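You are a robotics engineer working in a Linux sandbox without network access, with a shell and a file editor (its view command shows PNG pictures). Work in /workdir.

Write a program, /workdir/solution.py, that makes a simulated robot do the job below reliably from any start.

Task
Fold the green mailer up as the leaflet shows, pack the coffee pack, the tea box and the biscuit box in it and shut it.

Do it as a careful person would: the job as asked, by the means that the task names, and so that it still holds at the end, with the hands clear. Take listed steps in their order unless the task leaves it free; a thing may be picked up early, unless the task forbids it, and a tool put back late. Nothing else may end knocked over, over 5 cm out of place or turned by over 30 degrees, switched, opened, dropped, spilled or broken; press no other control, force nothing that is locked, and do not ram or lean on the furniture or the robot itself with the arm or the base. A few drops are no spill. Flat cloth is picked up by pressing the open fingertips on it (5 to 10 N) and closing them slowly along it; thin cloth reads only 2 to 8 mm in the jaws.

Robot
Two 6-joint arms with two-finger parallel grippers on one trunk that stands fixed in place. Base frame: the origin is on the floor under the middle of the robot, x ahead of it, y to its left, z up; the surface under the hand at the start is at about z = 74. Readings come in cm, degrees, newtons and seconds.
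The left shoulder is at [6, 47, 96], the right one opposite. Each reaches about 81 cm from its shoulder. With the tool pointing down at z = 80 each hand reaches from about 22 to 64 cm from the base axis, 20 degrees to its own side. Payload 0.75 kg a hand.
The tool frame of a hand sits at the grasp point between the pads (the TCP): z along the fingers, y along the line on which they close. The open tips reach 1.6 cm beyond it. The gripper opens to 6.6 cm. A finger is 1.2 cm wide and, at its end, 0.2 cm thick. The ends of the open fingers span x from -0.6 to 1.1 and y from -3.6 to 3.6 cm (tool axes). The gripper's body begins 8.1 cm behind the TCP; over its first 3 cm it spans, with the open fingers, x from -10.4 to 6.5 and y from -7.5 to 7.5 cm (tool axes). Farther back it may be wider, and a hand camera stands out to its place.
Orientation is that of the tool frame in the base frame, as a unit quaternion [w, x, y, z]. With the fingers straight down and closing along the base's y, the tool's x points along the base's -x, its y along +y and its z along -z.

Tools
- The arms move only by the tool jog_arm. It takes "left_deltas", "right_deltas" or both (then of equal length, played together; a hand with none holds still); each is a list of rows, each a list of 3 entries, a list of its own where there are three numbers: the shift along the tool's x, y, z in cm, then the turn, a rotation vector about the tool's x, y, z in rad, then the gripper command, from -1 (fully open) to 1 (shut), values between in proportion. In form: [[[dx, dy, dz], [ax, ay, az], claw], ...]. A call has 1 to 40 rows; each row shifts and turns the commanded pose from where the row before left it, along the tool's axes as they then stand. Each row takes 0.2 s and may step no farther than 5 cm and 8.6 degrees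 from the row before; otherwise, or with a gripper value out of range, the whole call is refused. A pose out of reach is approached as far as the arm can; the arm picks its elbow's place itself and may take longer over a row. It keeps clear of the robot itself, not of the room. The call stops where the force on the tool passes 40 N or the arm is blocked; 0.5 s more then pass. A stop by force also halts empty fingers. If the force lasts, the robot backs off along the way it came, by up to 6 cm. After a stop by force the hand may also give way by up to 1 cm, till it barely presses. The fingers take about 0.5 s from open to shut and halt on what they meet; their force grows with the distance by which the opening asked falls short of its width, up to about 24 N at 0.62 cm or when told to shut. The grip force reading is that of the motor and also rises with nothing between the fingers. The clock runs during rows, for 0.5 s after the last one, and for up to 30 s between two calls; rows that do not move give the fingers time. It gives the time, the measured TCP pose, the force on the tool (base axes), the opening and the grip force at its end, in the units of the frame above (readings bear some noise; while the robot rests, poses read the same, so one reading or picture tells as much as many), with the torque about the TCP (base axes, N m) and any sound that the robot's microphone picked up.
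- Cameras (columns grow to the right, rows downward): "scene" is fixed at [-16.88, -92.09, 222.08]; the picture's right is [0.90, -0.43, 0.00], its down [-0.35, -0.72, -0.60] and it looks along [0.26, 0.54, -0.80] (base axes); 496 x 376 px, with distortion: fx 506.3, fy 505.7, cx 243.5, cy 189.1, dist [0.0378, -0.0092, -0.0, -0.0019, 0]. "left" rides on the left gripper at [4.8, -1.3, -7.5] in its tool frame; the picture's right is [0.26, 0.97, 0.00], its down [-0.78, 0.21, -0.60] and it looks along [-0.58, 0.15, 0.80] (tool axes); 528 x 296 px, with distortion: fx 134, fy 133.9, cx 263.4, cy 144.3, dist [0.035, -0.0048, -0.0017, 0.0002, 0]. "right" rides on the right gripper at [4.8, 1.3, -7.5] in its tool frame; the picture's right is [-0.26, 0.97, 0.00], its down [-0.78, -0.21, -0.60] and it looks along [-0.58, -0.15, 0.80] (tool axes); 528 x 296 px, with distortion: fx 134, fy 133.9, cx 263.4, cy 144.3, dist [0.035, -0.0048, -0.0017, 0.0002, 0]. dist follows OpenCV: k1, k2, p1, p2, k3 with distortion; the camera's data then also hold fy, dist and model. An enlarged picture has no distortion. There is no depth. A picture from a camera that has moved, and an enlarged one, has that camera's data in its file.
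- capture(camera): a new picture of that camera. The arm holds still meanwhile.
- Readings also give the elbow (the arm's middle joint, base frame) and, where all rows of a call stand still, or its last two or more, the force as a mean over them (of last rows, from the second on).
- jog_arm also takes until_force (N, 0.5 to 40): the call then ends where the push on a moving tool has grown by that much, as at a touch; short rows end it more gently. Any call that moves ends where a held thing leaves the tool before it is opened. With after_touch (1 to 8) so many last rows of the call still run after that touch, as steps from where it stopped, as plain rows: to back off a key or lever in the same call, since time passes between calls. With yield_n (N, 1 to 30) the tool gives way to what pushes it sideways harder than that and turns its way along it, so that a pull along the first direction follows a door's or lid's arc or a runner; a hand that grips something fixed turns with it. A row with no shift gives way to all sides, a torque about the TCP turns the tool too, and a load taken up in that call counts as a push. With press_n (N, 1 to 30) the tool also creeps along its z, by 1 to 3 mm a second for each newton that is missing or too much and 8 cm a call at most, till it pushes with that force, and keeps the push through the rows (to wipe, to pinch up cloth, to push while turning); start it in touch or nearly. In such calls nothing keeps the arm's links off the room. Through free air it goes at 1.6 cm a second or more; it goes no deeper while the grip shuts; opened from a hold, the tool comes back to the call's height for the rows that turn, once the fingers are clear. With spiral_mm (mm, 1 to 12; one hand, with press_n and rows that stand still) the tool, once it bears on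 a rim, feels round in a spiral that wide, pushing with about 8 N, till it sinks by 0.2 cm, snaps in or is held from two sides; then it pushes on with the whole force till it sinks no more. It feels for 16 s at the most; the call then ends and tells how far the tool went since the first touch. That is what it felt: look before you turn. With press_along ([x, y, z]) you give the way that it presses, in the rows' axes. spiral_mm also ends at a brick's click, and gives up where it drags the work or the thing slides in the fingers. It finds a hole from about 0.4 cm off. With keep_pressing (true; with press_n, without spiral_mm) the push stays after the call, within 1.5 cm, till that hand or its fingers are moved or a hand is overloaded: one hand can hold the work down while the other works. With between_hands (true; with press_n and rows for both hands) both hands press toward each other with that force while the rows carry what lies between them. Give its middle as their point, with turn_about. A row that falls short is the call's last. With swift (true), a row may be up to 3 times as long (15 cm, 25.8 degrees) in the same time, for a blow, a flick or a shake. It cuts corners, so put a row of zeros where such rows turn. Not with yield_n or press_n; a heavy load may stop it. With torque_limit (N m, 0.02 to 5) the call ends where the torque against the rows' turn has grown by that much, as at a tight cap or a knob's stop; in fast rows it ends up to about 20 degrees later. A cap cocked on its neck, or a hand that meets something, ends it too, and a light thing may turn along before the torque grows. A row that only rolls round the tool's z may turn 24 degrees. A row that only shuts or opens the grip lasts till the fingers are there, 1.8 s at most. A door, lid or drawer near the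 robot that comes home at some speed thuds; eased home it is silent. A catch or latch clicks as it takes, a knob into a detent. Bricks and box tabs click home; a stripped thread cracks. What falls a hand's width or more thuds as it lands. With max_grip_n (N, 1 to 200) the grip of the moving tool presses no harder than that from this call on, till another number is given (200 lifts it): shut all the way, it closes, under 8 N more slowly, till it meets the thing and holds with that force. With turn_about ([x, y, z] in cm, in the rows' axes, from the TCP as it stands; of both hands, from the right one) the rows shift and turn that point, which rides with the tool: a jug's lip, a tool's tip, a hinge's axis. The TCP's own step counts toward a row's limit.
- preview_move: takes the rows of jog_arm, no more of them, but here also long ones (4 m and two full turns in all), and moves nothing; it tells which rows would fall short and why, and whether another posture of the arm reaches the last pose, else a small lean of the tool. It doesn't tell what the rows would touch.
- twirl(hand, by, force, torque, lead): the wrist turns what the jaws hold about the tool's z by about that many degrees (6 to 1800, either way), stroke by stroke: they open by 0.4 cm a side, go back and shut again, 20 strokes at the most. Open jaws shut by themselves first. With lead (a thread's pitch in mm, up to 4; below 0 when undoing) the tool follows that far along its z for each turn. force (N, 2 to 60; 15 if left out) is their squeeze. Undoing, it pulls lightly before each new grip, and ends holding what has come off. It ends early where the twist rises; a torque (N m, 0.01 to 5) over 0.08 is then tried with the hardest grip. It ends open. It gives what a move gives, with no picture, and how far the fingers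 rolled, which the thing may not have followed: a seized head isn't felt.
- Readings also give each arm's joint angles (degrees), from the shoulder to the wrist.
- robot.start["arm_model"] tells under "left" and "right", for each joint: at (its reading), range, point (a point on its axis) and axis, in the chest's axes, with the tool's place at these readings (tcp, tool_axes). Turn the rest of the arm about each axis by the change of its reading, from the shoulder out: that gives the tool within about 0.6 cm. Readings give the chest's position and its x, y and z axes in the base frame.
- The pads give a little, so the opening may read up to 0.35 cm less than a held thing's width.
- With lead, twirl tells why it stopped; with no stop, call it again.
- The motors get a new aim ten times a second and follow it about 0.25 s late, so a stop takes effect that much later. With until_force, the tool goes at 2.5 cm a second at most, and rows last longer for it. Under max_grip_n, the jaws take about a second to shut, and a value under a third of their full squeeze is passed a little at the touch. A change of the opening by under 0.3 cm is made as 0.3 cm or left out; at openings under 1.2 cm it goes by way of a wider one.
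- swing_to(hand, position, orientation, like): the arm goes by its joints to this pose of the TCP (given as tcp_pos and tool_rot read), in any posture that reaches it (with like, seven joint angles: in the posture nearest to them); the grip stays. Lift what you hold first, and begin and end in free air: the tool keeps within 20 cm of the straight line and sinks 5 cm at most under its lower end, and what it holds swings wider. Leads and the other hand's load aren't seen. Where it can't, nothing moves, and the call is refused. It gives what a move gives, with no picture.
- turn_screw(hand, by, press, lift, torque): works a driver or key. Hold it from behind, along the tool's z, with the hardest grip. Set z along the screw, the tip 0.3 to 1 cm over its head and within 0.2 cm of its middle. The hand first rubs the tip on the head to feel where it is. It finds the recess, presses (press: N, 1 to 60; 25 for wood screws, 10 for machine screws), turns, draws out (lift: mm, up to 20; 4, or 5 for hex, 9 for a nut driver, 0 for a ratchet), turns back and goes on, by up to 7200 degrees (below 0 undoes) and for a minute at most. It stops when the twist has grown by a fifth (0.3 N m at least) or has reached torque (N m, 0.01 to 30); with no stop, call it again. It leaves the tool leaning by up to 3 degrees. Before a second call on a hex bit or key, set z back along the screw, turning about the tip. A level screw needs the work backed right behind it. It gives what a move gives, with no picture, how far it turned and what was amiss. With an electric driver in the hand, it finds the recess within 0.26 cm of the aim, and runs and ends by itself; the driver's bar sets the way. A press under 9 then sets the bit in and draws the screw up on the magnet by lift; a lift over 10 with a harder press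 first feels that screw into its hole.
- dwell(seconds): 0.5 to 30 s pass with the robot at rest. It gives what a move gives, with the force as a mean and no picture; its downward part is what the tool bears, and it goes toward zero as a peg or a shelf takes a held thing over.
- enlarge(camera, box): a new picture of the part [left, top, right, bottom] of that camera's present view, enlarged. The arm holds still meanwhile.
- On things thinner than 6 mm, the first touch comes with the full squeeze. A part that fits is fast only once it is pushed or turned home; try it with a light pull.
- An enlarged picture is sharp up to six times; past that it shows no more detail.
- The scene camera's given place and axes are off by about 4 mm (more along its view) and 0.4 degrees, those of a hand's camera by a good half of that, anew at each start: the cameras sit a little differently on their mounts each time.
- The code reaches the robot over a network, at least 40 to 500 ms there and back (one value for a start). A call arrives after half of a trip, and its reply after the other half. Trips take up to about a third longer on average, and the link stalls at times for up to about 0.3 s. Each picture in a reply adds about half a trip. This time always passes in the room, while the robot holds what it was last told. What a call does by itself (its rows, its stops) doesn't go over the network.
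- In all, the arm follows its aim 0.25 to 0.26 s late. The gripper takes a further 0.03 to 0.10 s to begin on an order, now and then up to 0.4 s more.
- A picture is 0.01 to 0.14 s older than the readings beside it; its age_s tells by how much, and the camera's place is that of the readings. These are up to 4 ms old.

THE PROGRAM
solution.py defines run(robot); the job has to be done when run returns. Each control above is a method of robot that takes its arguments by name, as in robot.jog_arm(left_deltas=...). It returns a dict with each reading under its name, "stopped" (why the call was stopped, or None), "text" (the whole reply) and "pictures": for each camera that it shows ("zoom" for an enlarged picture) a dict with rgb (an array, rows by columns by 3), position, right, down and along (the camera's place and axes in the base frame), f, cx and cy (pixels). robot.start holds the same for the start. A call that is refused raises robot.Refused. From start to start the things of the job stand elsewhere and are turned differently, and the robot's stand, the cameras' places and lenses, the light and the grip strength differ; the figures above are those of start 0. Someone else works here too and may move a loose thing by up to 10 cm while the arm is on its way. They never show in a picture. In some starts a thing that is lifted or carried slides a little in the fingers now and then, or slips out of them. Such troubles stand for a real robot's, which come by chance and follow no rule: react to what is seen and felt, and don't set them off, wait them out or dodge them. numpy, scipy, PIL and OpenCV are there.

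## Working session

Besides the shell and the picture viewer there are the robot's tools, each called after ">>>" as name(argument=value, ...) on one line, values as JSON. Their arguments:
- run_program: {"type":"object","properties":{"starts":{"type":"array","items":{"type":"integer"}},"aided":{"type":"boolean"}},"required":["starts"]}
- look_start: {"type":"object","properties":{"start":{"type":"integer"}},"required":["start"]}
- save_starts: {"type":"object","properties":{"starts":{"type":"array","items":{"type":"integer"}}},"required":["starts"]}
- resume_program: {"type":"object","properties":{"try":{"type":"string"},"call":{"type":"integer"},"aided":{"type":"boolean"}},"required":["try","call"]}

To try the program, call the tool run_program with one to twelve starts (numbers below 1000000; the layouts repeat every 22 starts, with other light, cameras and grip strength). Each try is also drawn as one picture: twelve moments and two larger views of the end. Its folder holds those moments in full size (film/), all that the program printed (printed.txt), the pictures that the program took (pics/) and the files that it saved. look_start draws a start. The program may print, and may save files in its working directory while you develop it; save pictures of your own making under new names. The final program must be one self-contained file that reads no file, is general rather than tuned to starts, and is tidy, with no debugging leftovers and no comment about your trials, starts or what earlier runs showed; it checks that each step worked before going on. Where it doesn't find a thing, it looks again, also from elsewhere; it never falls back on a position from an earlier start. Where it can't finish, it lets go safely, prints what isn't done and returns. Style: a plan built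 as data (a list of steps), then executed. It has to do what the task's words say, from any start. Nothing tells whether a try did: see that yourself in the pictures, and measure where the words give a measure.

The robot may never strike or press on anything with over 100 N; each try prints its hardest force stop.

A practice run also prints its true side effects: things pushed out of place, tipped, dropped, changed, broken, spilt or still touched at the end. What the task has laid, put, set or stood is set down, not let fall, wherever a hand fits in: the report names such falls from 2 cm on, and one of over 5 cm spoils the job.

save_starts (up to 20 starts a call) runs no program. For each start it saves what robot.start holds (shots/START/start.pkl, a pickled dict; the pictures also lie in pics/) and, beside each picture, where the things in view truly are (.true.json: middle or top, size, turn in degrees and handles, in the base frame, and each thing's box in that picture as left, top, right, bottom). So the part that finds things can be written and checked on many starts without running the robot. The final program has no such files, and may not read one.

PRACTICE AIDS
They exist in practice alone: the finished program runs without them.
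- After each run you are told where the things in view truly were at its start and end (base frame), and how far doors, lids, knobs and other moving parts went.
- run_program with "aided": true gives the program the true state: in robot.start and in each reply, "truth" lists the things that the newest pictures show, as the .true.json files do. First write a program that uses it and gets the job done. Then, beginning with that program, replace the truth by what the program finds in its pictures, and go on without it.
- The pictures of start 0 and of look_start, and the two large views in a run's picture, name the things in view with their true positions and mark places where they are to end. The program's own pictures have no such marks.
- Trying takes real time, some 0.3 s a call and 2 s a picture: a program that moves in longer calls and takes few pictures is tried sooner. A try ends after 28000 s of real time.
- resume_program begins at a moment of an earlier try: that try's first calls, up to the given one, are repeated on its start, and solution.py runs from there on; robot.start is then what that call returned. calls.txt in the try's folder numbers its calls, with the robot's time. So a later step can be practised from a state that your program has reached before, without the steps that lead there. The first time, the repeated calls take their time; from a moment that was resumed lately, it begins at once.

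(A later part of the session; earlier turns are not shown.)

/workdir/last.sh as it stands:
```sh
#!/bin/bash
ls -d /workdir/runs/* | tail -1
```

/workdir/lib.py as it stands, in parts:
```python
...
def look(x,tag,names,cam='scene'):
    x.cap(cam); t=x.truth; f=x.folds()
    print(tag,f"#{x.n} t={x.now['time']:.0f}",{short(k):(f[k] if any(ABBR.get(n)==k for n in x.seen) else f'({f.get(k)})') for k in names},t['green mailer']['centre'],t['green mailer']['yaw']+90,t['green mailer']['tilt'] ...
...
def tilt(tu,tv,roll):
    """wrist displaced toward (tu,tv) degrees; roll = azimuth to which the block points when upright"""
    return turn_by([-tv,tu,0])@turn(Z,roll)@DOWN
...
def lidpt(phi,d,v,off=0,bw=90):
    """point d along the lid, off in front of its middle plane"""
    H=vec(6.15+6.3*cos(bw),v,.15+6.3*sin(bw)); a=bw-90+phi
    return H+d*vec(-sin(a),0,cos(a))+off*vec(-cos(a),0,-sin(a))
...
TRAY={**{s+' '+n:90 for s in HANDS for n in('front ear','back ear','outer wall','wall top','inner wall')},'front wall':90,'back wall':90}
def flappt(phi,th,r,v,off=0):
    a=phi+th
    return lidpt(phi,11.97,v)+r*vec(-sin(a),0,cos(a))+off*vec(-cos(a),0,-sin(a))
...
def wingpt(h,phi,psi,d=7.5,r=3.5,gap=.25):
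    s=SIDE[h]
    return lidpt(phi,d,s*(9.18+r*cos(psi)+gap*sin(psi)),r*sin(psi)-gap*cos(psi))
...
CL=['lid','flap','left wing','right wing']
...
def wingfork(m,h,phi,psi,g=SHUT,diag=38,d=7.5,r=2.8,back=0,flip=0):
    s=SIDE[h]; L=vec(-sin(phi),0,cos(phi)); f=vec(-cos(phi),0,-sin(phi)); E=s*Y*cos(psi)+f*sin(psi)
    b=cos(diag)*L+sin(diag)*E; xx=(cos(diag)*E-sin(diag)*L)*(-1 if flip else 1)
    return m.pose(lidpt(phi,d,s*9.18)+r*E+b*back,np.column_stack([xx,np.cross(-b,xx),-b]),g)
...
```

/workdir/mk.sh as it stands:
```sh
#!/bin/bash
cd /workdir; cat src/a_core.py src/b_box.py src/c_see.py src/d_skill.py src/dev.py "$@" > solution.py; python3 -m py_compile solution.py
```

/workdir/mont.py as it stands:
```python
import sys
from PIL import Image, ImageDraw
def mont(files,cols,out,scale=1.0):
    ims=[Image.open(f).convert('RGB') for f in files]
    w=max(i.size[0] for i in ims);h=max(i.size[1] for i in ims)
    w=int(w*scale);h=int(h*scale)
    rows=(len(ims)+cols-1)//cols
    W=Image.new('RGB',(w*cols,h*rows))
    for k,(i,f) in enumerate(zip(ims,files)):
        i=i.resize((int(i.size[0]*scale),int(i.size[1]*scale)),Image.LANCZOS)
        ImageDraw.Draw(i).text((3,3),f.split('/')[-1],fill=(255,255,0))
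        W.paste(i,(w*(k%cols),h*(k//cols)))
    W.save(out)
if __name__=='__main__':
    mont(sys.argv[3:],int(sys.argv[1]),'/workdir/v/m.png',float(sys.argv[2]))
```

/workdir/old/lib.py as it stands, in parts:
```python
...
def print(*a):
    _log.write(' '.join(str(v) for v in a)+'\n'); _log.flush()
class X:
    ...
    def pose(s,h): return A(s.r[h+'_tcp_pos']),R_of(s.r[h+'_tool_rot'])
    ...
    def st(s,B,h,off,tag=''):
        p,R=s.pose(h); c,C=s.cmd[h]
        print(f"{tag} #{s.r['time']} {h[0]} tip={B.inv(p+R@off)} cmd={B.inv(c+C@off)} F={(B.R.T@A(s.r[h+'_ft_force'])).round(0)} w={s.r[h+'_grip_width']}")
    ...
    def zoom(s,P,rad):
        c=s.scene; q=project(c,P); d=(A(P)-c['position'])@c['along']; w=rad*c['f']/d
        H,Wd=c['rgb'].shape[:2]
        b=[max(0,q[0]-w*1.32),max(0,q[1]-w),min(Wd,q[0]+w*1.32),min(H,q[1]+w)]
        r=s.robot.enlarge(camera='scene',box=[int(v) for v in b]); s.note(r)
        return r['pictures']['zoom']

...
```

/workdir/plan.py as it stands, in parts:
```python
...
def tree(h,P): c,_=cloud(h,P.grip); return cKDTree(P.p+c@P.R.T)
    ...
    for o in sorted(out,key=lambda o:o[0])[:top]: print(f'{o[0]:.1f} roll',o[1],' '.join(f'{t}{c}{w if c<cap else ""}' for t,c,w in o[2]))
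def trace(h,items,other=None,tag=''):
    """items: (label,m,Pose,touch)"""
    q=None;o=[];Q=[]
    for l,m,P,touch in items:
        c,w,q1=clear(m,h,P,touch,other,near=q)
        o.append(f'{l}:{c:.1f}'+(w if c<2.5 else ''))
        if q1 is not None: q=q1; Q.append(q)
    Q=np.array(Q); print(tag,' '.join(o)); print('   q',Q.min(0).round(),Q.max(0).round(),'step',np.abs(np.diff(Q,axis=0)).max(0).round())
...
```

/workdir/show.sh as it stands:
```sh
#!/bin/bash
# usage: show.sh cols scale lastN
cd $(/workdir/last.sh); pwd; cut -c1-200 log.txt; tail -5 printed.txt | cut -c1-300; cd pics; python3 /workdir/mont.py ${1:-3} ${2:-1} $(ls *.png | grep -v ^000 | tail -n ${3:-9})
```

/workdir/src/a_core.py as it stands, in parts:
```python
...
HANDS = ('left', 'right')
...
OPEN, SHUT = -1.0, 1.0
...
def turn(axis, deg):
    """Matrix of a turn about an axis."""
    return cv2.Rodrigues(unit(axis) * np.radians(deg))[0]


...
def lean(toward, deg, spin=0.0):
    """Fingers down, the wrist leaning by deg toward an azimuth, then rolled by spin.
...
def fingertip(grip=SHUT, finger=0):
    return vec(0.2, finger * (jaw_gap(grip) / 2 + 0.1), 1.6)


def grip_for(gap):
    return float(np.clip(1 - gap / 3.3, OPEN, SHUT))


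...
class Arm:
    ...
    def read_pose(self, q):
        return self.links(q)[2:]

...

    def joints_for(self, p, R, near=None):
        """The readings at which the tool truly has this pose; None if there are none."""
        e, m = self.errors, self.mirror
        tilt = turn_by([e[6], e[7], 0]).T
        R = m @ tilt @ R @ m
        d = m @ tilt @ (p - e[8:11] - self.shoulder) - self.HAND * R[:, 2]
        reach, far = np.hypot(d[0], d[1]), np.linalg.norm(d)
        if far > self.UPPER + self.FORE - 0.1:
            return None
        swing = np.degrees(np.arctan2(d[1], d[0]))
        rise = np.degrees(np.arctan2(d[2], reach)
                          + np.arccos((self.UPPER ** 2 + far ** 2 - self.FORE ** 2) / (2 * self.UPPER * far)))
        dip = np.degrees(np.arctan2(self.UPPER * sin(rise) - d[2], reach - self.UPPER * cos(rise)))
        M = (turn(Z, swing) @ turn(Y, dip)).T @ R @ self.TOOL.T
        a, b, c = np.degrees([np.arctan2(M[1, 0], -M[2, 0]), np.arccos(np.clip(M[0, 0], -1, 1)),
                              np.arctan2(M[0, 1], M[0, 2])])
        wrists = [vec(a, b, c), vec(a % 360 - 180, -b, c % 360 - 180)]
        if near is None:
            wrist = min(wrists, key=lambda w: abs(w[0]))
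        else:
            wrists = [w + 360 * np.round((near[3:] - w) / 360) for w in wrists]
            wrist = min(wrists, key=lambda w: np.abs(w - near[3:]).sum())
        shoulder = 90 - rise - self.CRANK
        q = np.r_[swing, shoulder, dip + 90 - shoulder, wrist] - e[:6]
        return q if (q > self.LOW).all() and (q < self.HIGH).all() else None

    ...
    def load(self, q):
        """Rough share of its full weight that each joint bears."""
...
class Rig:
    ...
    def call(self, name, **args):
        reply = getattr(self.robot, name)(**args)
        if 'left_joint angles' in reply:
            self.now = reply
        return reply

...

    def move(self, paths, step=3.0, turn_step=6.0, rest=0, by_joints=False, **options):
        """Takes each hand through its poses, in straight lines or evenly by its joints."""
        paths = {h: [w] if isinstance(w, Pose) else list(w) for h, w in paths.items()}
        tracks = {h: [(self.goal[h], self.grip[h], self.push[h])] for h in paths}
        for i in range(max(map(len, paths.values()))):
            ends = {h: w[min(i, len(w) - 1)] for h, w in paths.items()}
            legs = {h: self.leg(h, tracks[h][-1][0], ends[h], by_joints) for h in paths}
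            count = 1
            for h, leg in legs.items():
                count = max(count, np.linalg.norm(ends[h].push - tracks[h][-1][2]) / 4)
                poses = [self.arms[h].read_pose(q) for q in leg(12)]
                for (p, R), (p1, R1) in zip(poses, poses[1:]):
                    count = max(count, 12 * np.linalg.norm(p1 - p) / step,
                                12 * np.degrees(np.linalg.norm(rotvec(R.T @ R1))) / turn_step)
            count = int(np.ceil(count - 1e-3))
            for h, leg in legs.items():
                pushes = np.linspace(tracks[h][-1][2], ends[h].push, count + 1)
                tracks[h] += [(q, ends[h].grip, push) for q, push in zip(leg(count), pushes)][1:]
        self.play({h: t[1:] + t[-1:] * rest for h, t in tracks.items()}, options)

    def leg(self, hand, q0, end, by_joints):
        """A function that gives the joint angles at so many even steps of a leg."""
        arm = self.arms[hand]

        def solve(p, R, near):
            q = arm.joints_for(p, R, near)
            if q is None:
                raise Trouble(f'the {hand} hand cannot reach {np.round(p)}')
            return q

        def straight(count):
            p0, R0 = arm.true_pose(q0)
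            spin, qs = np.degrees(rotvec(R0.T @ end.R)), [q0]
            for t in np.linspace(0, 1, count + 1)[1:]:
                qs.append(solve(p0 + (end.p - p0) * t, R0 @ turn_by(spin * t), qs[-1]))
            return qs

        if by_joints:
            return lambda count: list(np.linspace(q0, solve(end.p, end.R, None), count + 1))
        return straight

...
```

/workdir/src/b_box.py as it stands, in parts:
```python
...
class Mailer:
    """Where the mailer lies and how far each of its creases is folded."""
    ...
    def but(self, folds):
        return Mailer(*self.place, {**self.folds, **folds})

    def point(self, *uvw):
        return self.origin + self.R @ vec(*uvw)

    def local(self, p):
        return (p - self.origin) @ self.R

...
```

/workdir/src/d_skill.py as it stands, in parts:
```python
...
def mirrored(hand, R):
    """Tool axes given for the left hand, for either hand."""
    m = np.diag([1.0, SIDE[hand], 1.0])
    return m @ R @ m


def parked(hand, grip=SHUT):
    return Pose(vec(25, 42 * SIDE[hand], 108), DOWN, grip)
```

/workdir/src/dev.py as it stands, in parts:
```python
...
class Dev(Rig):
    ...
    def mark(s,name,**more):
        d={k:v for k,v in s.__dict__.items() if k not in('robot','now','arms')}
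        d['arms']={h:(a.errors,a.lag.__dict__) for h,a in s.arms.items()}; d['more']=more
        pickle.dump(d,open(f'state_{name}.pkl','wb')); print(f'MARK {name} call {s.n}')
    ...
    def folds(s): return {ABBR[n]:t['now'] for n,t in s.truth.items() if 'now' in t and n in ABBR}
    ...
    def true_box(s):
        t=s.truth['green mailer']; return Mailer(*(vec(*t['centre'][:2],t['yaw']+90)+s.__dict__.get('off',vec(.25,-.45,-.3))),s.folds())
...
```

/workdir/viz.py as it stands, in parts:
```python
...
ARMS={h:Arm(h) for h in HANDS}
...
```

View /workdir/v/m.png

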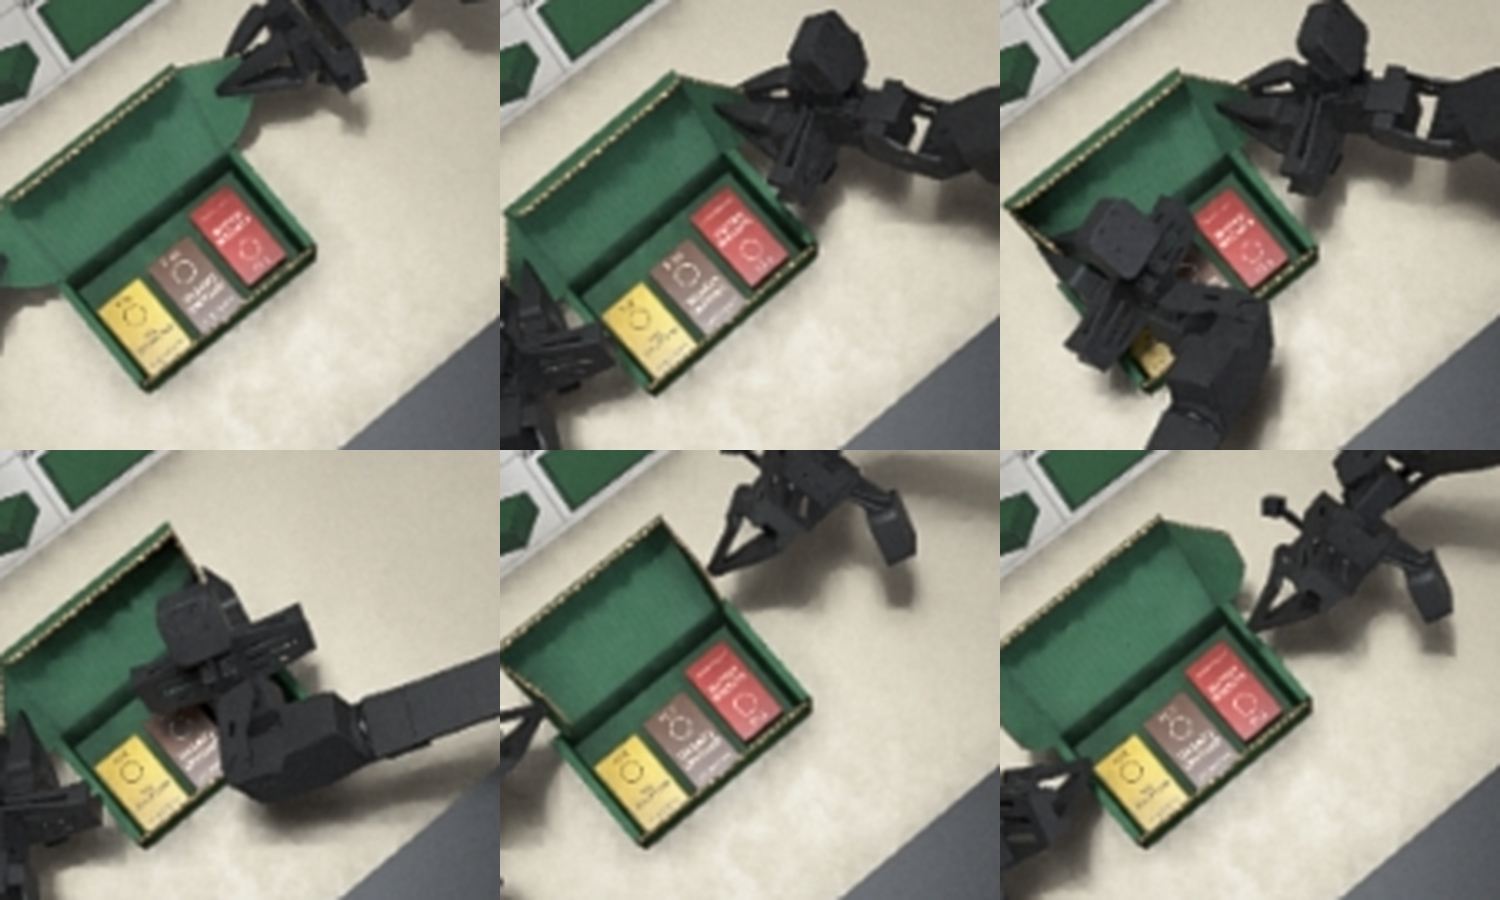

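```bash
cd /workdir && cat >> lib.py <<'EOF'
def crease(x,m,top=105):
    p=m.folds['lid']
    def W(ps,a,b,g=SHUT,back=0,F=0): 
        return {h:[wingfork(m,h,f,w,g,90,d=7.3,r=2.3,back=back)._replace(push=-F*Z) for f,w in np.broadcast(ps,ws)] for h,ws in zip(HANDS,(a,b))}
    x.move(W(p,[0],[8],OPEN,7),by_joints=True); x.move(W(p,[0],[8],OPEN),step=2,rest=1)
    x.move(W(p,[0],[8],grip_for(1.3)),rest=3); x.move(W(p,[0],[8]),rest=4,max_grip_n=12); look(x,'grip',CL)
    x.move(W([p,0,20,40,55],-5,-5,F=4),rest=1); look(x,'fwd',CL); x.call('dwell',seconds=4)
    x.move(W([40,20,0],0,0,F=2))
    A=[15,30,45,60]; x.move(W(-3,A,A,F=2),rest=1); look(x,'60',CL)
    x.move(W(-3,[75,90,top],[55],F=2),rest=1); look(x,'left',CL)
    x.move(W(-3,[90,75,60,55,55,55],[55,55,60,75,90,top],F=2),rest=1); look(x,'right',CL)
    x.move(W([-3,0,4,8],55,[90,75,60,55])); x.move(W(8,[55],[55],0),rest=2,max_grip_n=200); x.move(W(8,[55],[55],0,7),rest=1); look(x,'rest',CL)
def wings(x,m,end=52):
    p=m.folds['lid']; P=lambda h,*a,**k:m.pose(wingpt(h,*a,**k),mirrored(h,tilt(0,54,150)))
    x.move({h:P(h,p,55,gap=7) for h in HANDS},by_joints=True)
    D=lambda h,f,w,**k:P(h,f,w,r=2.8,d=7.3,**k)
    x.move({h:[D(h,p,50,gap=2),D(h,p,55),D(h,p,75),D(h,p,96)] for h in HANDS},step=1,rest=1); look(x,'in',CL)
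    x.move({h:[D(h,f,96) for f in np.linspace(p,end,5)] for h in HANDS},step=1,rest=1); look(x,'down',CL)
    x.move({h:[D(h,end,96,gap=3),D(h,end-20,96,gap=8)] for h in HANDS},step=2,rest=1); look(x,'free',CL)
def tuckpose(m,p,t,gap=.25,pitch=None):
    pitch=np.interp(p,[55,62,71],[16,22,28]) if pitch is None else pitch
    return m.pose(flappt(p,t,3.3,-2,-gap),turn(Y,-pitch)@lean(90,14,0),grip_for(4.5),-1)
def tuck(x,m):
    p,t=m.folds['lid'],m.folds['flap']; h,o='left','right'
    P=lambda *a:tuckpose(m,*a)
    B=lambda u,w=4.5:m.pose((u,-2,w),tilt(26,-45,30))
    Q=lambda p,gap=.25,F=0:m.pose(lidpt(p,9.5,-1.5,-gap),tilt(10,-35,30),push=(0,0,-F))
    x.move({h:P(p,t,7),o:B(8,14)},by_joints=True); x.move({o:[B(8),B(6.7)]},step=1.5)
    x.move({h:[P(p,t),P(p+4,75),P(max(p+8,50),100),P(max(p+9,56),110)]},step=1,rest=1); look(x,'flap',CL,h)
    x.move({h:[P(61,111),P(66,111),P(71,108)]},step=.7,rest=1); look(x,'tucked',CL,h)
    t=P(71,108,1); x.move({h:[t,t._replace(p=t.p+t.R[:,2]*-8)]}); look(x,'off',CL,h); x.move({h:parked(h)},by_joints=True)
    x.move({o:[B(8),B(8,14)]}); x.move({o:Q(65,3)},by_joints=True)
    x.move({o:[Q(70),Q(80),Q(85),Q(90),Q(90,F=5)]},step=.7,rest=2); look(x,'shut',CL); x.st(m,o)
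    x.call('dwell',seconds=15); look(x,'held',CL)
    x.move({o:[Q(90),Q(90,8)]},step=1,rest=1); look(x,'let go',CL)
    x.call('dwell',seconds=15); look(x,'later',CL)
EOF
cat > t1.py <<'EOF'
exec(open('/workdir/plan.py').read())
m=Mailer(40,0,0,{**TRAY,'left wing':88,'right wing':88}); o=tree('right',m.pose((6.7,-2,4.5),tilt(26,-45,30)))
K=[(30,54),(40,54),(45,75),(52,100),(56,110),(61,111),(71,108)]
trace('left',[(p,m.but({'lid':p,'flap':t}),tuckpose(m,p,t),['flap','lid']) for p,t in K],o)
P=tuckpose(m,71,108); print(m.local(P.p+P.R@fingertip(P.grip,-1)),m.local(P.p+P.R@fingertip(P.grip,1)),lidpt(71,8,0,-.15))
K=[(-23,0),(0,0),(30,-5),(55,-5),(0,0),(-3,30),(-3,60),(-3,90),(-3,105),(8,55)]
trace('left',[((p,w),m.but({'lid':p,'flap':54,'left wing':w}),wingfork(m,'left',p,w,.9,90,d=7.3,r=2.3),['left wing']) for p,w in K])
EOF
python3 t1.py
cat > e.py <<'EOF'
def main(x):
    m=Mailer(*x.load('/workdir/runs/050_start5/state_flap.pkl')['m']); m=m.but(x.folds())
    crease(x,m)
    x.move({h:parked(h) for h in HANDS},by_joints=True); x.zoom(m.point(0,0,8),20); look(x,'creased',CL)
    m=x.true_box(); x.mark('creased',m=m.place); assert min(m.folds['left wing'],m.folds['right wing'])>45
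    wings(x,m); x.zoom(m.point(0,0,8),20)
    m=x.true_box(); x.mark('wings',m=m.place); assert m.folds['lid']>25
    tuck(x,m); x.move({h:parked(h) for h in HANDS},by_joints=True); x.zoom(m.point(0,0,8),20); look(x,'end',CL)
EOF
./mk.sh lib.py e.py
```

```text
 30:5.2 40:6.3 45:6.2 52:4.4 56:4.1 61:3.5 71:1.6fing--FW
   q [ 58.  34.  64. -31.  37. -32.] [65. 37. 84. -7. 61. -8.] step [ 3.  2.  6. 14.  6. 13.]
[-5.48 -2.    7.05] [-1.33 -2.    9.26] [-1.37  0.    9.2 ]
 (-23, 0):3.1 (0, 0):3.1 (30, -5):3.1 (55, -5):3.1 (0, 0):3.1 (-3, 30):3.1 (-3, 60):2.6 (-3, 90):1.5cam-FW (-3, 105):1.5cam-FW (8, 55):2.9
   q [ 18.  35.  87. -78. -84. -44.] [ 68.  50. 125.  87. -69.  60.] step [22.  9. 38. 72.  9. 63.]
```

>>> resume_program(try="050_start5", call=364, aided=true)

```text
start 5: the program ran to its end; ended at 886 s after 30 calls; force stops 0; side effects: none; picture: runs/051_start5/film.png
truly, at the start (base frame, cm): green mailer middle [28.8, 5.4, 74.1], turned -80.0 degrees; coffee pack middle [33.4, 35.1, 75.6], turned -163.0 degrees; green mailer inside top [29.2, 5.5, 74.3], turned -80.0 degrees; tea box middle [45.6, 30.5, 75.5], turned -164.0 degrees; biscuit box middle [27.5, -37.1, 75.3], turned -123.0 degrees; green mailer right outer wall middle [31.1, -7.9, 74.1], turned to 0.0 degrees (shut 90.0, open 0.0); green mailer right back ear middle [40.0, -5.6, 74.1], turned to 0.0 degrees (shut 90.0, open 0.0); green mailer right wall top middle [31.7, -11.3, 74.1], turned to 0.0 degrees (shut 90.0, open 0.0); green mailer right inner wall middle [32.3, -14.7, 74.1], turned to 0.0 degrees (shut 90.0, open 0.0); green mailer right front ear middle [22.0, -8.7, 74.1], turned to -0.0 degrees (shut 90.0, open 0.0); green mailer back wall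 middle [38.0, 7.0, 74.1], turned to -0.0 degrees (shut 90.0, open 0.0); green mailer right lid wing middle [49.1, -2.8, 74.1], turned to 0.0 degrees (shut 90.0, open 0.0); green mailer front wall middle [19.7, 3.9, 74.1], turned to 0.0 degrees (shut 90.0, open 0.0); green mailer left back ear middle [35.7, 19.5, 74.1], turned to 0.0 degrees (shut 90.0, open 0.0); green mailer lid middle [47.0, 8.5, 74.1], turned to -0.0 degrees (shut 90.0, open 0.0); green mailer left inner wall middle [25.4, 25.5, 74.1], turned to 0.0 degrees (shut 90.0, open 0.0)
truly, at the end (base frame, cm): green mailer middle [33.7, 0.8, 74.1], turned -92.0 degrees; coffee pack middle [32.3, 1.3, 75.9], turned 89.0 degrees; green mailer inside top [34.1, 0.8, 74.3], turned -92.0 degrees; tea box middle [32.2, 7.6, 75.8], turned 89.0 degrees; biscuit box middle [33.5, -5.0, 75.6], turned -91.0 degrees; green mailer right lid wing middle [36.0, -10.0, 85.7], turned to 48.6 degrees (shut 90.0, open 0.0); green mailer left lid wing middle [36.5, 11.4, 85.7], turned to 50.5 degrees (shut 90.0, open 0.0); green mailer left wall top middle [33.9, 10.8, 80.4], turned to 92.0 degrees (shut 90.0, open 0.0); green mailer right wall top middle [33.4, -9.2, 80.4], turned to 92.1 degrees (shut 90.0, open 0.0); green mailer left outer wall middle [33.9, 11.2, 77.3], turned to 89.6 degrees (shut 90.0, open 0.0); green mailer right outer wall middle [33.4, -9.5, 77.3], turned to 89.6 degrees (shut 90.0, open 0.0); green mailer left inner wall middle [33.9, 10.5, 77.3], turned to 87.3 degrees (shut 90.0, open 0.0); green mailer right inner wall middle [33.4, -8.8, 77.3], turned to 87.2 degrees (shut 90.0, open 0.0); green mailer lid middle [38.0, 0.7, 86.2], turned to 16.5 degrees (shut 90.0, open 0.0); green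 mailer back wall middle [39.8, 0.7, 77.3], turned to 90.7 degrees (shut 90.0, open 0.0); green mailer tuck flap middle [33.5, 0.8, 92.8], turned to 53.5 degrees (shut 90.0, open 0.0)
truly, parts that move: green mailer right outer wall turns from 90 (shut) to 0 (open) degrees: 0 at the start, 0 to 89.6 on the way, 89.6 at the end; green mailer right back ear turns from 90 (shut) to 0 (open) degrees: 0 at the start, 0 to 0 on the way, 0 at the end; green mailer right wall top turns from 90 (shut) to 0 (open) degrees: 0 at the start, 0 to 92.1 on the way, 92.1 at the end; green mailer right inner wall turns from 90 (shut) to 0 (open) degrees: 0 at the start, 0 to 89.4 on the way, 87.2 at the end; green mailer right front ear turns from 90 (shut) to 0 (open) degrees: -0 at the start, -0 to -0 on the way, -0 at the end; green mailer back wall turns from 90 (shut) to 0 (open) degrees: -0 at the start, -0 to 90.9 on the way, 90.7 at the end; green mailer right lid wing turns from 90 (shut) to 0 (open) degrees: 0 at the start, -4.3 to 101.2 on the way, 48.6 at the end; green mailer front wall turns from 90 (shut) to 0 (open) degrees: 0 at the start, 0 to 89.6 on the way, 89.5 at the end
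```

```bash
cd /workdir && ./show.sh 4 0.8 12 | sed "s/'//g"
```

```text
/workdir/runs/051_start5
grip #369 t=834 {LID: -25.8, FLAP: 53.8, LW: -0.0, RW: 8.3} [39.8, 0.4, 74.1] 0.0 0
fwd #371 t=839 {LID: 54.3, FLAP: 53.8, LW: -4.3, RW: -4.3} [39.9, 0.4, 74.1] 0.0 0
60 #375 t=850 {LID: -0.4, FLAP: 53.8, LW: 58.8, RW: 56.5} [39.8, 0.6, 74.1] -1.0 0
left #377 t=853 {LID: -0.3, FLAP: 53.8, LW: 103.9, RW: 51.6} [40.0, 0.7, 74.2] -2.0 0
right #379 t=858 {LID: -0.2, FLAP: 53.8, LW: 56.4, RW: 101.2} [39.9, 0.9, 74.1] -2.0 0
  TEXT 382 ["left hand out of reach, approached as far as the arm can: row 3 (row 3: the arm would meet the robots body; short by 0.5 cm and 0.0 degrees)"]
rest #383 t=864 {LID: 10.3, FLAP: 53.8, LW: 53.5, RW: 51.7} [40.2, 0.7, 74.1] -1.0 0
creased #386 t=871 {LID: (10.3), FLAP: (53.8), LW: 53.5, RW: 51.7} [40.2, 0.7, 74.1] -1.0 0
MARK creased call 386
in #389 t=881 {LID: 22.0, FLAP: 53.8, LW: 54.4, RW: 51.8} [38.7, 0.6, 74.1] -2.0 0
down #391 t=884 {LID: 22.1, FLAP: 53.5, LW: 50.7, RW: 48.7} [33.9, 0.8, 74.1] -2.0 0
free #393 t=886 {LID: 16.5, FLAP: 53.5, LW: 50.5, RW: 48.6} [33.7, 0.8, 74.1] -2.0 0
MARK wings call 394
Traceback (most recent call last):
  File "solution.py", line 694, in run
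    try: main(Dev(robot))
         ~~~~^^^^^^^^^^^^
  File "solution.py", line 1077, in main
    m=x.true_box(); x.mark(wings,m=m.place); assert m.folds[lid]>25
                                                      ^^^^^^^^^^^^^^^^^
AssertionError
```

```bash
cd /workdir && cat > t1.py <<'EOF'
exec(open('/workdir/plan.py').read())
K=[(40,-25,0,7),(40,-25,0,0),(40,20,-5,0),(40,55,-5,0),(41,5,0,0),(42,5,20,0),(43,5,35,0),(44,5,50,0),(44,5,60,0),(44,5,70,0),(44,5,80,0),(44,5,90,0),(44,20,90,0),(44,32,90,0),(44,32,90,4)]
for dx in (0,1.5):
  for diag in (55,62,70):
    o=[]
    for X0,p,w,b in K:
        m=Mailer(X0+dx*(X0>42),0,0,{**TRAY,'lid':p,'flap':54,'left wing':w}); o.append(((p,w),m,wingfork(m,'left',p,w,.9,diag,d=7.2,r=2.6,back=b),['left wing']))
    trace('left',o,None,(dx,diag))
    if dx==0:
      q=None; s=[]
      for _,m,P,_ in o: q=ARMS['left'].joints_for(P.p,P.R,q); s.append(q[3:].round().astype(int).tolist() if q is not None else None)
      print(s)
EOF
python3 t1.py
```

```text
(0, 55) (-25, 0):5.3 (-25, 0):3.0 (20, -5):3.0 (55, -5):-9.0reach (5, 0):3.0 (5, 20):3.0 (5, 35):3.1 (5, 50):-9.0reach (5, 60):-9.0reach (5, 70):-9.0reach (5, 80):2.6 (5, 90):2.3fing--FLAP (20, 90):2.3fing--FLAP (32, 90):0.7wrist-plate (32, 90):-2.5wrist-plate
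   q [  13.   22.   73.   60.  -79. -152.] [ 72.  47. 116. 136.  80. -28.] step [21. 20. 36. 51. 60. 96.]
[[60, 80, -83], [63, 73, -84], [85, 42, -146], None, [75, 49, -121], [101, 31, -131], [136, 21, -152], None, [47, -23, -37], [69, -31, -50], [85, -40, -56], [97, -49, -60], [79, -62, -39], [71, -75, -29], [75, -79, -28]]
(0, 62) (-25, 0):5.4 (-25, 0):3.1 (20, -5):3.1 (55, -5):-9.0reach (5, 0):3.1 (5, 20):3.1 (5, 35):1.7joint (5, 50):-9.0reach (5, 60):-9.0reach (5, 70):-9.0reach (5, 80):-9.0reach (5, 90):-9.0reach (20, 90):-9.0reach (32, 90):-9.0reach (32, 90):-9.0reach
   q [  12.   24.   79.   68.   32. -163.] [ 35.  45. 119. 147.  78. -91.] step [ 7. 17. 31. 33. 22. 61.]
[[68, 78, -91], [72, 71, -92], [91, 50, -153], None, [84, 54, -130], [113, 39, -145], [147, 32, -163], None, [34, -33, -24], [56, -39, -36], [73, -46, -44], [87, -54, -50], [73, -69, -34], [67, -83, -26], [72, -86, -24]]
(0, 70) (-25, 0):5.3 (-25, 0):3.2 (20, -5):2.6 (55, -5):-9.0reach (5, 0):3.2 (5, 20):3.2 (5, 35):0.4joint (5, 50):-9.0reach (5, 60):-9.0reach (5, 70):-9.0reach (5, 80):-9.0reach (5, 90):-9.0reach (20, 90):-9.0reach (32, 90):-9.0reach (32, 90):-9.0reach
   q [  10.   28.   84.   76.   45. -170.] [  34.   45.  122.  152.   78. -100.] step [ 8. 13. 25. 30. 13. 59.]
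[[76, 78, -100], [81, 72, -100], [96, 59, -159], None, [-88, -60, 41], [-58, -49, 25], [-28, -45, 10], [5, -44, -6], [27, -46, -16], [47, -49, -26], [64, -54, -34], [78, -61, -42], [68, -77, -29], [63, -91, -24], [68, -94, -22]]
(1.5, 55) (-25, 0):5.3 (-25, 0):3.0 (20, -5):3.0 (55, -5):-9.0reach (5, 0):3.0 (5, 20):3.0 (5, 35):3.1 (5, 50):-9.0reach (5, 60):-9.0reach (5, 70):3.0 (5, 80):2.6 (5, 90):2.3fing--FLAP (20, 90):2.3fing--FLAP (32, 90):2.2wrist-plate (32, 90):-1.8wrist-plate
   q [  13.   24.   73.   60.  -77. -147.] [ 70.  47. 113. 131.  80. -28.] step [17. 20. 36. 62. 50. 97.]
(1.5, 62) (-25, 0):5.4 (-25, 0):3.1 (20, -5):3.1 (55, -5):-9.0reach (5, 0):3.1 (5, 20):3.1 (5, 35):2.3joint (5, 50):-9.0reach (5, 60):-9.0reach (5, 70):-9.0reach (5, 80):-9.0reach (5, 90):-9.0reach (20, 90):-9.0reach (32, 90):-9.0reach (32, 90):-9.0reach
   q [  12.   26.   79.   68.   31. -161.] [ 33.  45. 117. 143.  78. -91.] step [ 7. 17. 31. 30. 22. 61.]
(1.5, 70) (-25, 0):5.3 (-25, 0):3.2 (20, -5):2.6 (55, -5):-9.0reach (5, 0):3.2 (5, 20):3.2 (5, 35):0.8joint (5, 50):-9.0reach (5, 60):-9.0reach (5, 70):-9.0reach (5, 80):-9.0reach (5, 90):-9.0reach (20, 90):-9.0reach (32, 90):-9.0reach (32, 90):-9.0reach
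   q [  10.   29.   84.   76.   44. -168.] [  32.   45.  119.  150.   78. -100.] step [ 8. 13. 25. 30. 13. 59.]
```

```bash
cd /workdir && python3 - <<'EOF'
s=open('src/a_core.py').read()
s=s.replace("def joints_for(self, p, R, near=None):","def joints_for(self, p, R, near=None, bend=0):")
s=s.replace("""        if near is None:
            wrist = min""","""        if bend:
            wrist = wrists[bend < 0]
        elif near is None:
            wrist = min""")
s=s.replace("def move(self, paths, step=3.0, turn_step=6.0, rest=0, by_joints=False, **options):","def move(self, paths, step=3.0, turn_step=6.0, rest=0, by_joints=False, bend=0, **options):")
s=s.replace("ends[h], by_joints) for","ends[h], by_joints, bend) for").replace("def leg(self, hand, q0, end, by_joints):","def leg(self, hand, q0, end, by_joints, bend):")
s=s.replace("q = arm.joints_for(p, R, near)\n","q = arm.joints_for(p, R, near, bend)\n")
open('src/a_core.py','w').write(s)
s=open('plan.py').read()
s=s.replace("def trace(h,items,other=None,tag=''):","def trace(h,items,other=None,tag='',bend=0):").replace("    q=None;o=[];Q=[]\n","    q=ARMS[h].joints_for(items[0][2].p,items[0][2].R,None,bend);o=[];Q=[]\n")
open('plan.py','w').write(s)
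EOF
cat > t1.py <<'EOF'
exec(open('/workdir/plan.py').read())
K=[(40,-25,0,7),(40,-25,0,0),(40,20,-5,0),(40,55,-5,0),(41,8,0,0),(42,8,20,0),(43,8,35,0),(43,8,50,0),(43,8,60,0),(43,8,70,0),(43,8,80,0),(43,8,90,0),(43,20,90,0),(43,28,90,0),(43,28,90,4)]
for diag in (48,53,58):
    o=[]
    for X0,p,w,b in K:
        m=Mailer(X0,0,0,{**TRAY,'lid':p,'flap':54,'left wing':w}); o.append(((p,w),m,wingfork(m,'left',p,w,.9,diag,d=6.8,r=3,back=b),['left wing']))
    trace('left',o,None,diag,-1)
    print([ARMS['left'].joints_for(P.p,P.R,None,-1)[3:].round().astype(int).tolist() for _,m,P,_ in o])
    a=ARMS['left']; P=o[-1][2]; print(P.p-20*P.R[:,2])
    q0=a.joints_for(*parked('left')[:2]); q1=a.joints_for(*o[0][2][:2],None,-1)
    print([np.round(a.read_pose(q)[0]).astype(int).tolist() for q in np.linspace(q0,q1,7)])
EOF
python3 t1.py
```

```text
48 (-25, 0):3.4 (-25, 0):3.4 (20, -5):3.4 (55, -5):3.4 (8, 0):3.4 (8, 20):3.4 (8, 35):2.2singular (8, 50):2.3singular (8, 60):3.1 (8, 70):2.6 (8, 80):2.3fing--FLAP (8, 90):2.0fing--FLAP (20, 90):2.0fing--FLAP (28, 90):2.0fing--FLAP (28, 90):2.2wrist-plate
   q [  15.   21.   67. -127.  -83.  -63.] [ 72.  46. 131. 102. -13. 103.] step [ 12.  23.  40.  90.  39. 119.]
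[[-127, -83, 103], [-125, -75, 101], [-104, -36, 44], [-23, -40, -54], [-113, -43, 65], [-89, -25, 58], [-49, -13, 33], [31, -14, -32], [62, -21, -51], [80, -30, -59], [92, -39, -62], [102, -48, -63], [86, -57, -44], [79, -65, -36], [83, -68, -35]]
[18.52  9.18 91.43]
[[25, 42, 108], [41, 45, 110], [55, 42, 116], [63, 34, 118], [65, 23, 114], [60, 17, 104], [52, 18, 92]]
53 (-25, 0):3.9 (-25, 0):3.4 (20, -5):3.4 (55, -5):3.4 (8, 0):3.4 (8, 20):3.4 (8, 35):3.4 (8, 50):3.4 (8, 60):3.5 (8, 70):3.3 (8, 80):2.9 (8, 90):2.6 (20, 90):2.6 (28, 90):0.8wrist-plate (28, 90):0.0wrist-plate
   q [  14.   22.   72. -122.  -80.  -56.] [ 72.  45. 131.  95. -21.  98.] step [ 11.  21.  36.  72.  32. 105.]
[[-122, -80, 98], [-119, -73, 97], [-97, -41, 36], [-33, -45, -49], [-105, -46, 56], [-75, -29, 43], [-36, -21, 19], [19, -22, -20], [47, -27, -37], [68, -34, -46], [83, -42, -52], [95, -51, -56], [81, -62, -39], [75, -70, -32], [79, -73, -31]]
[18.06  9.18 89.25]
[[25, 42, 108], [41, 45, 110], [54, 43, 114], [63, 35, 116], [65, 25, 112], [60, 18, 102], [51, 19, 91]]
58 (-25, 0):4.2 (-25, 0):3.5 (20, -5):3.5 (55, -5):3.5 (8, 0):3.5 (8, 20):3.5 (8, 35):3.5 (8, 50):3.5 (8, 60):3.5 (8, 70):3.5 (8, 80):3.5 (8, 90):3.2 (20, 90):2.7 (28, 90):-0.1wrist-plate (28, 90):-2.2wrist-plate
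   q [  12.   23.   77. -117.  -79.  -49.] [ 73.  46. 129.  88. -29.  93.] step [ 9. 18. 33. 57. 26. 94.]
[[-117, -79, 93], [-113, -72, 91], [-92, -46, 30], [-41, -50, -45], [-98, -49, 49], [-66, -35, 33], [-30, -29, 12], [13, -30, -14], [38, -34, -27], [59, -40, -37], [75, -47, -44], [88, -54, -49], [77, -66, -35], [72, -75, -29], [77, -78, -28]]
[17.79  9.18 87.03]
[[25, 42, 108], [40, 45, 109], [54, 43, 113], [62, 36, 114], [64, 26, 110], [60, 19, 101], [51, 19, 91]]
```

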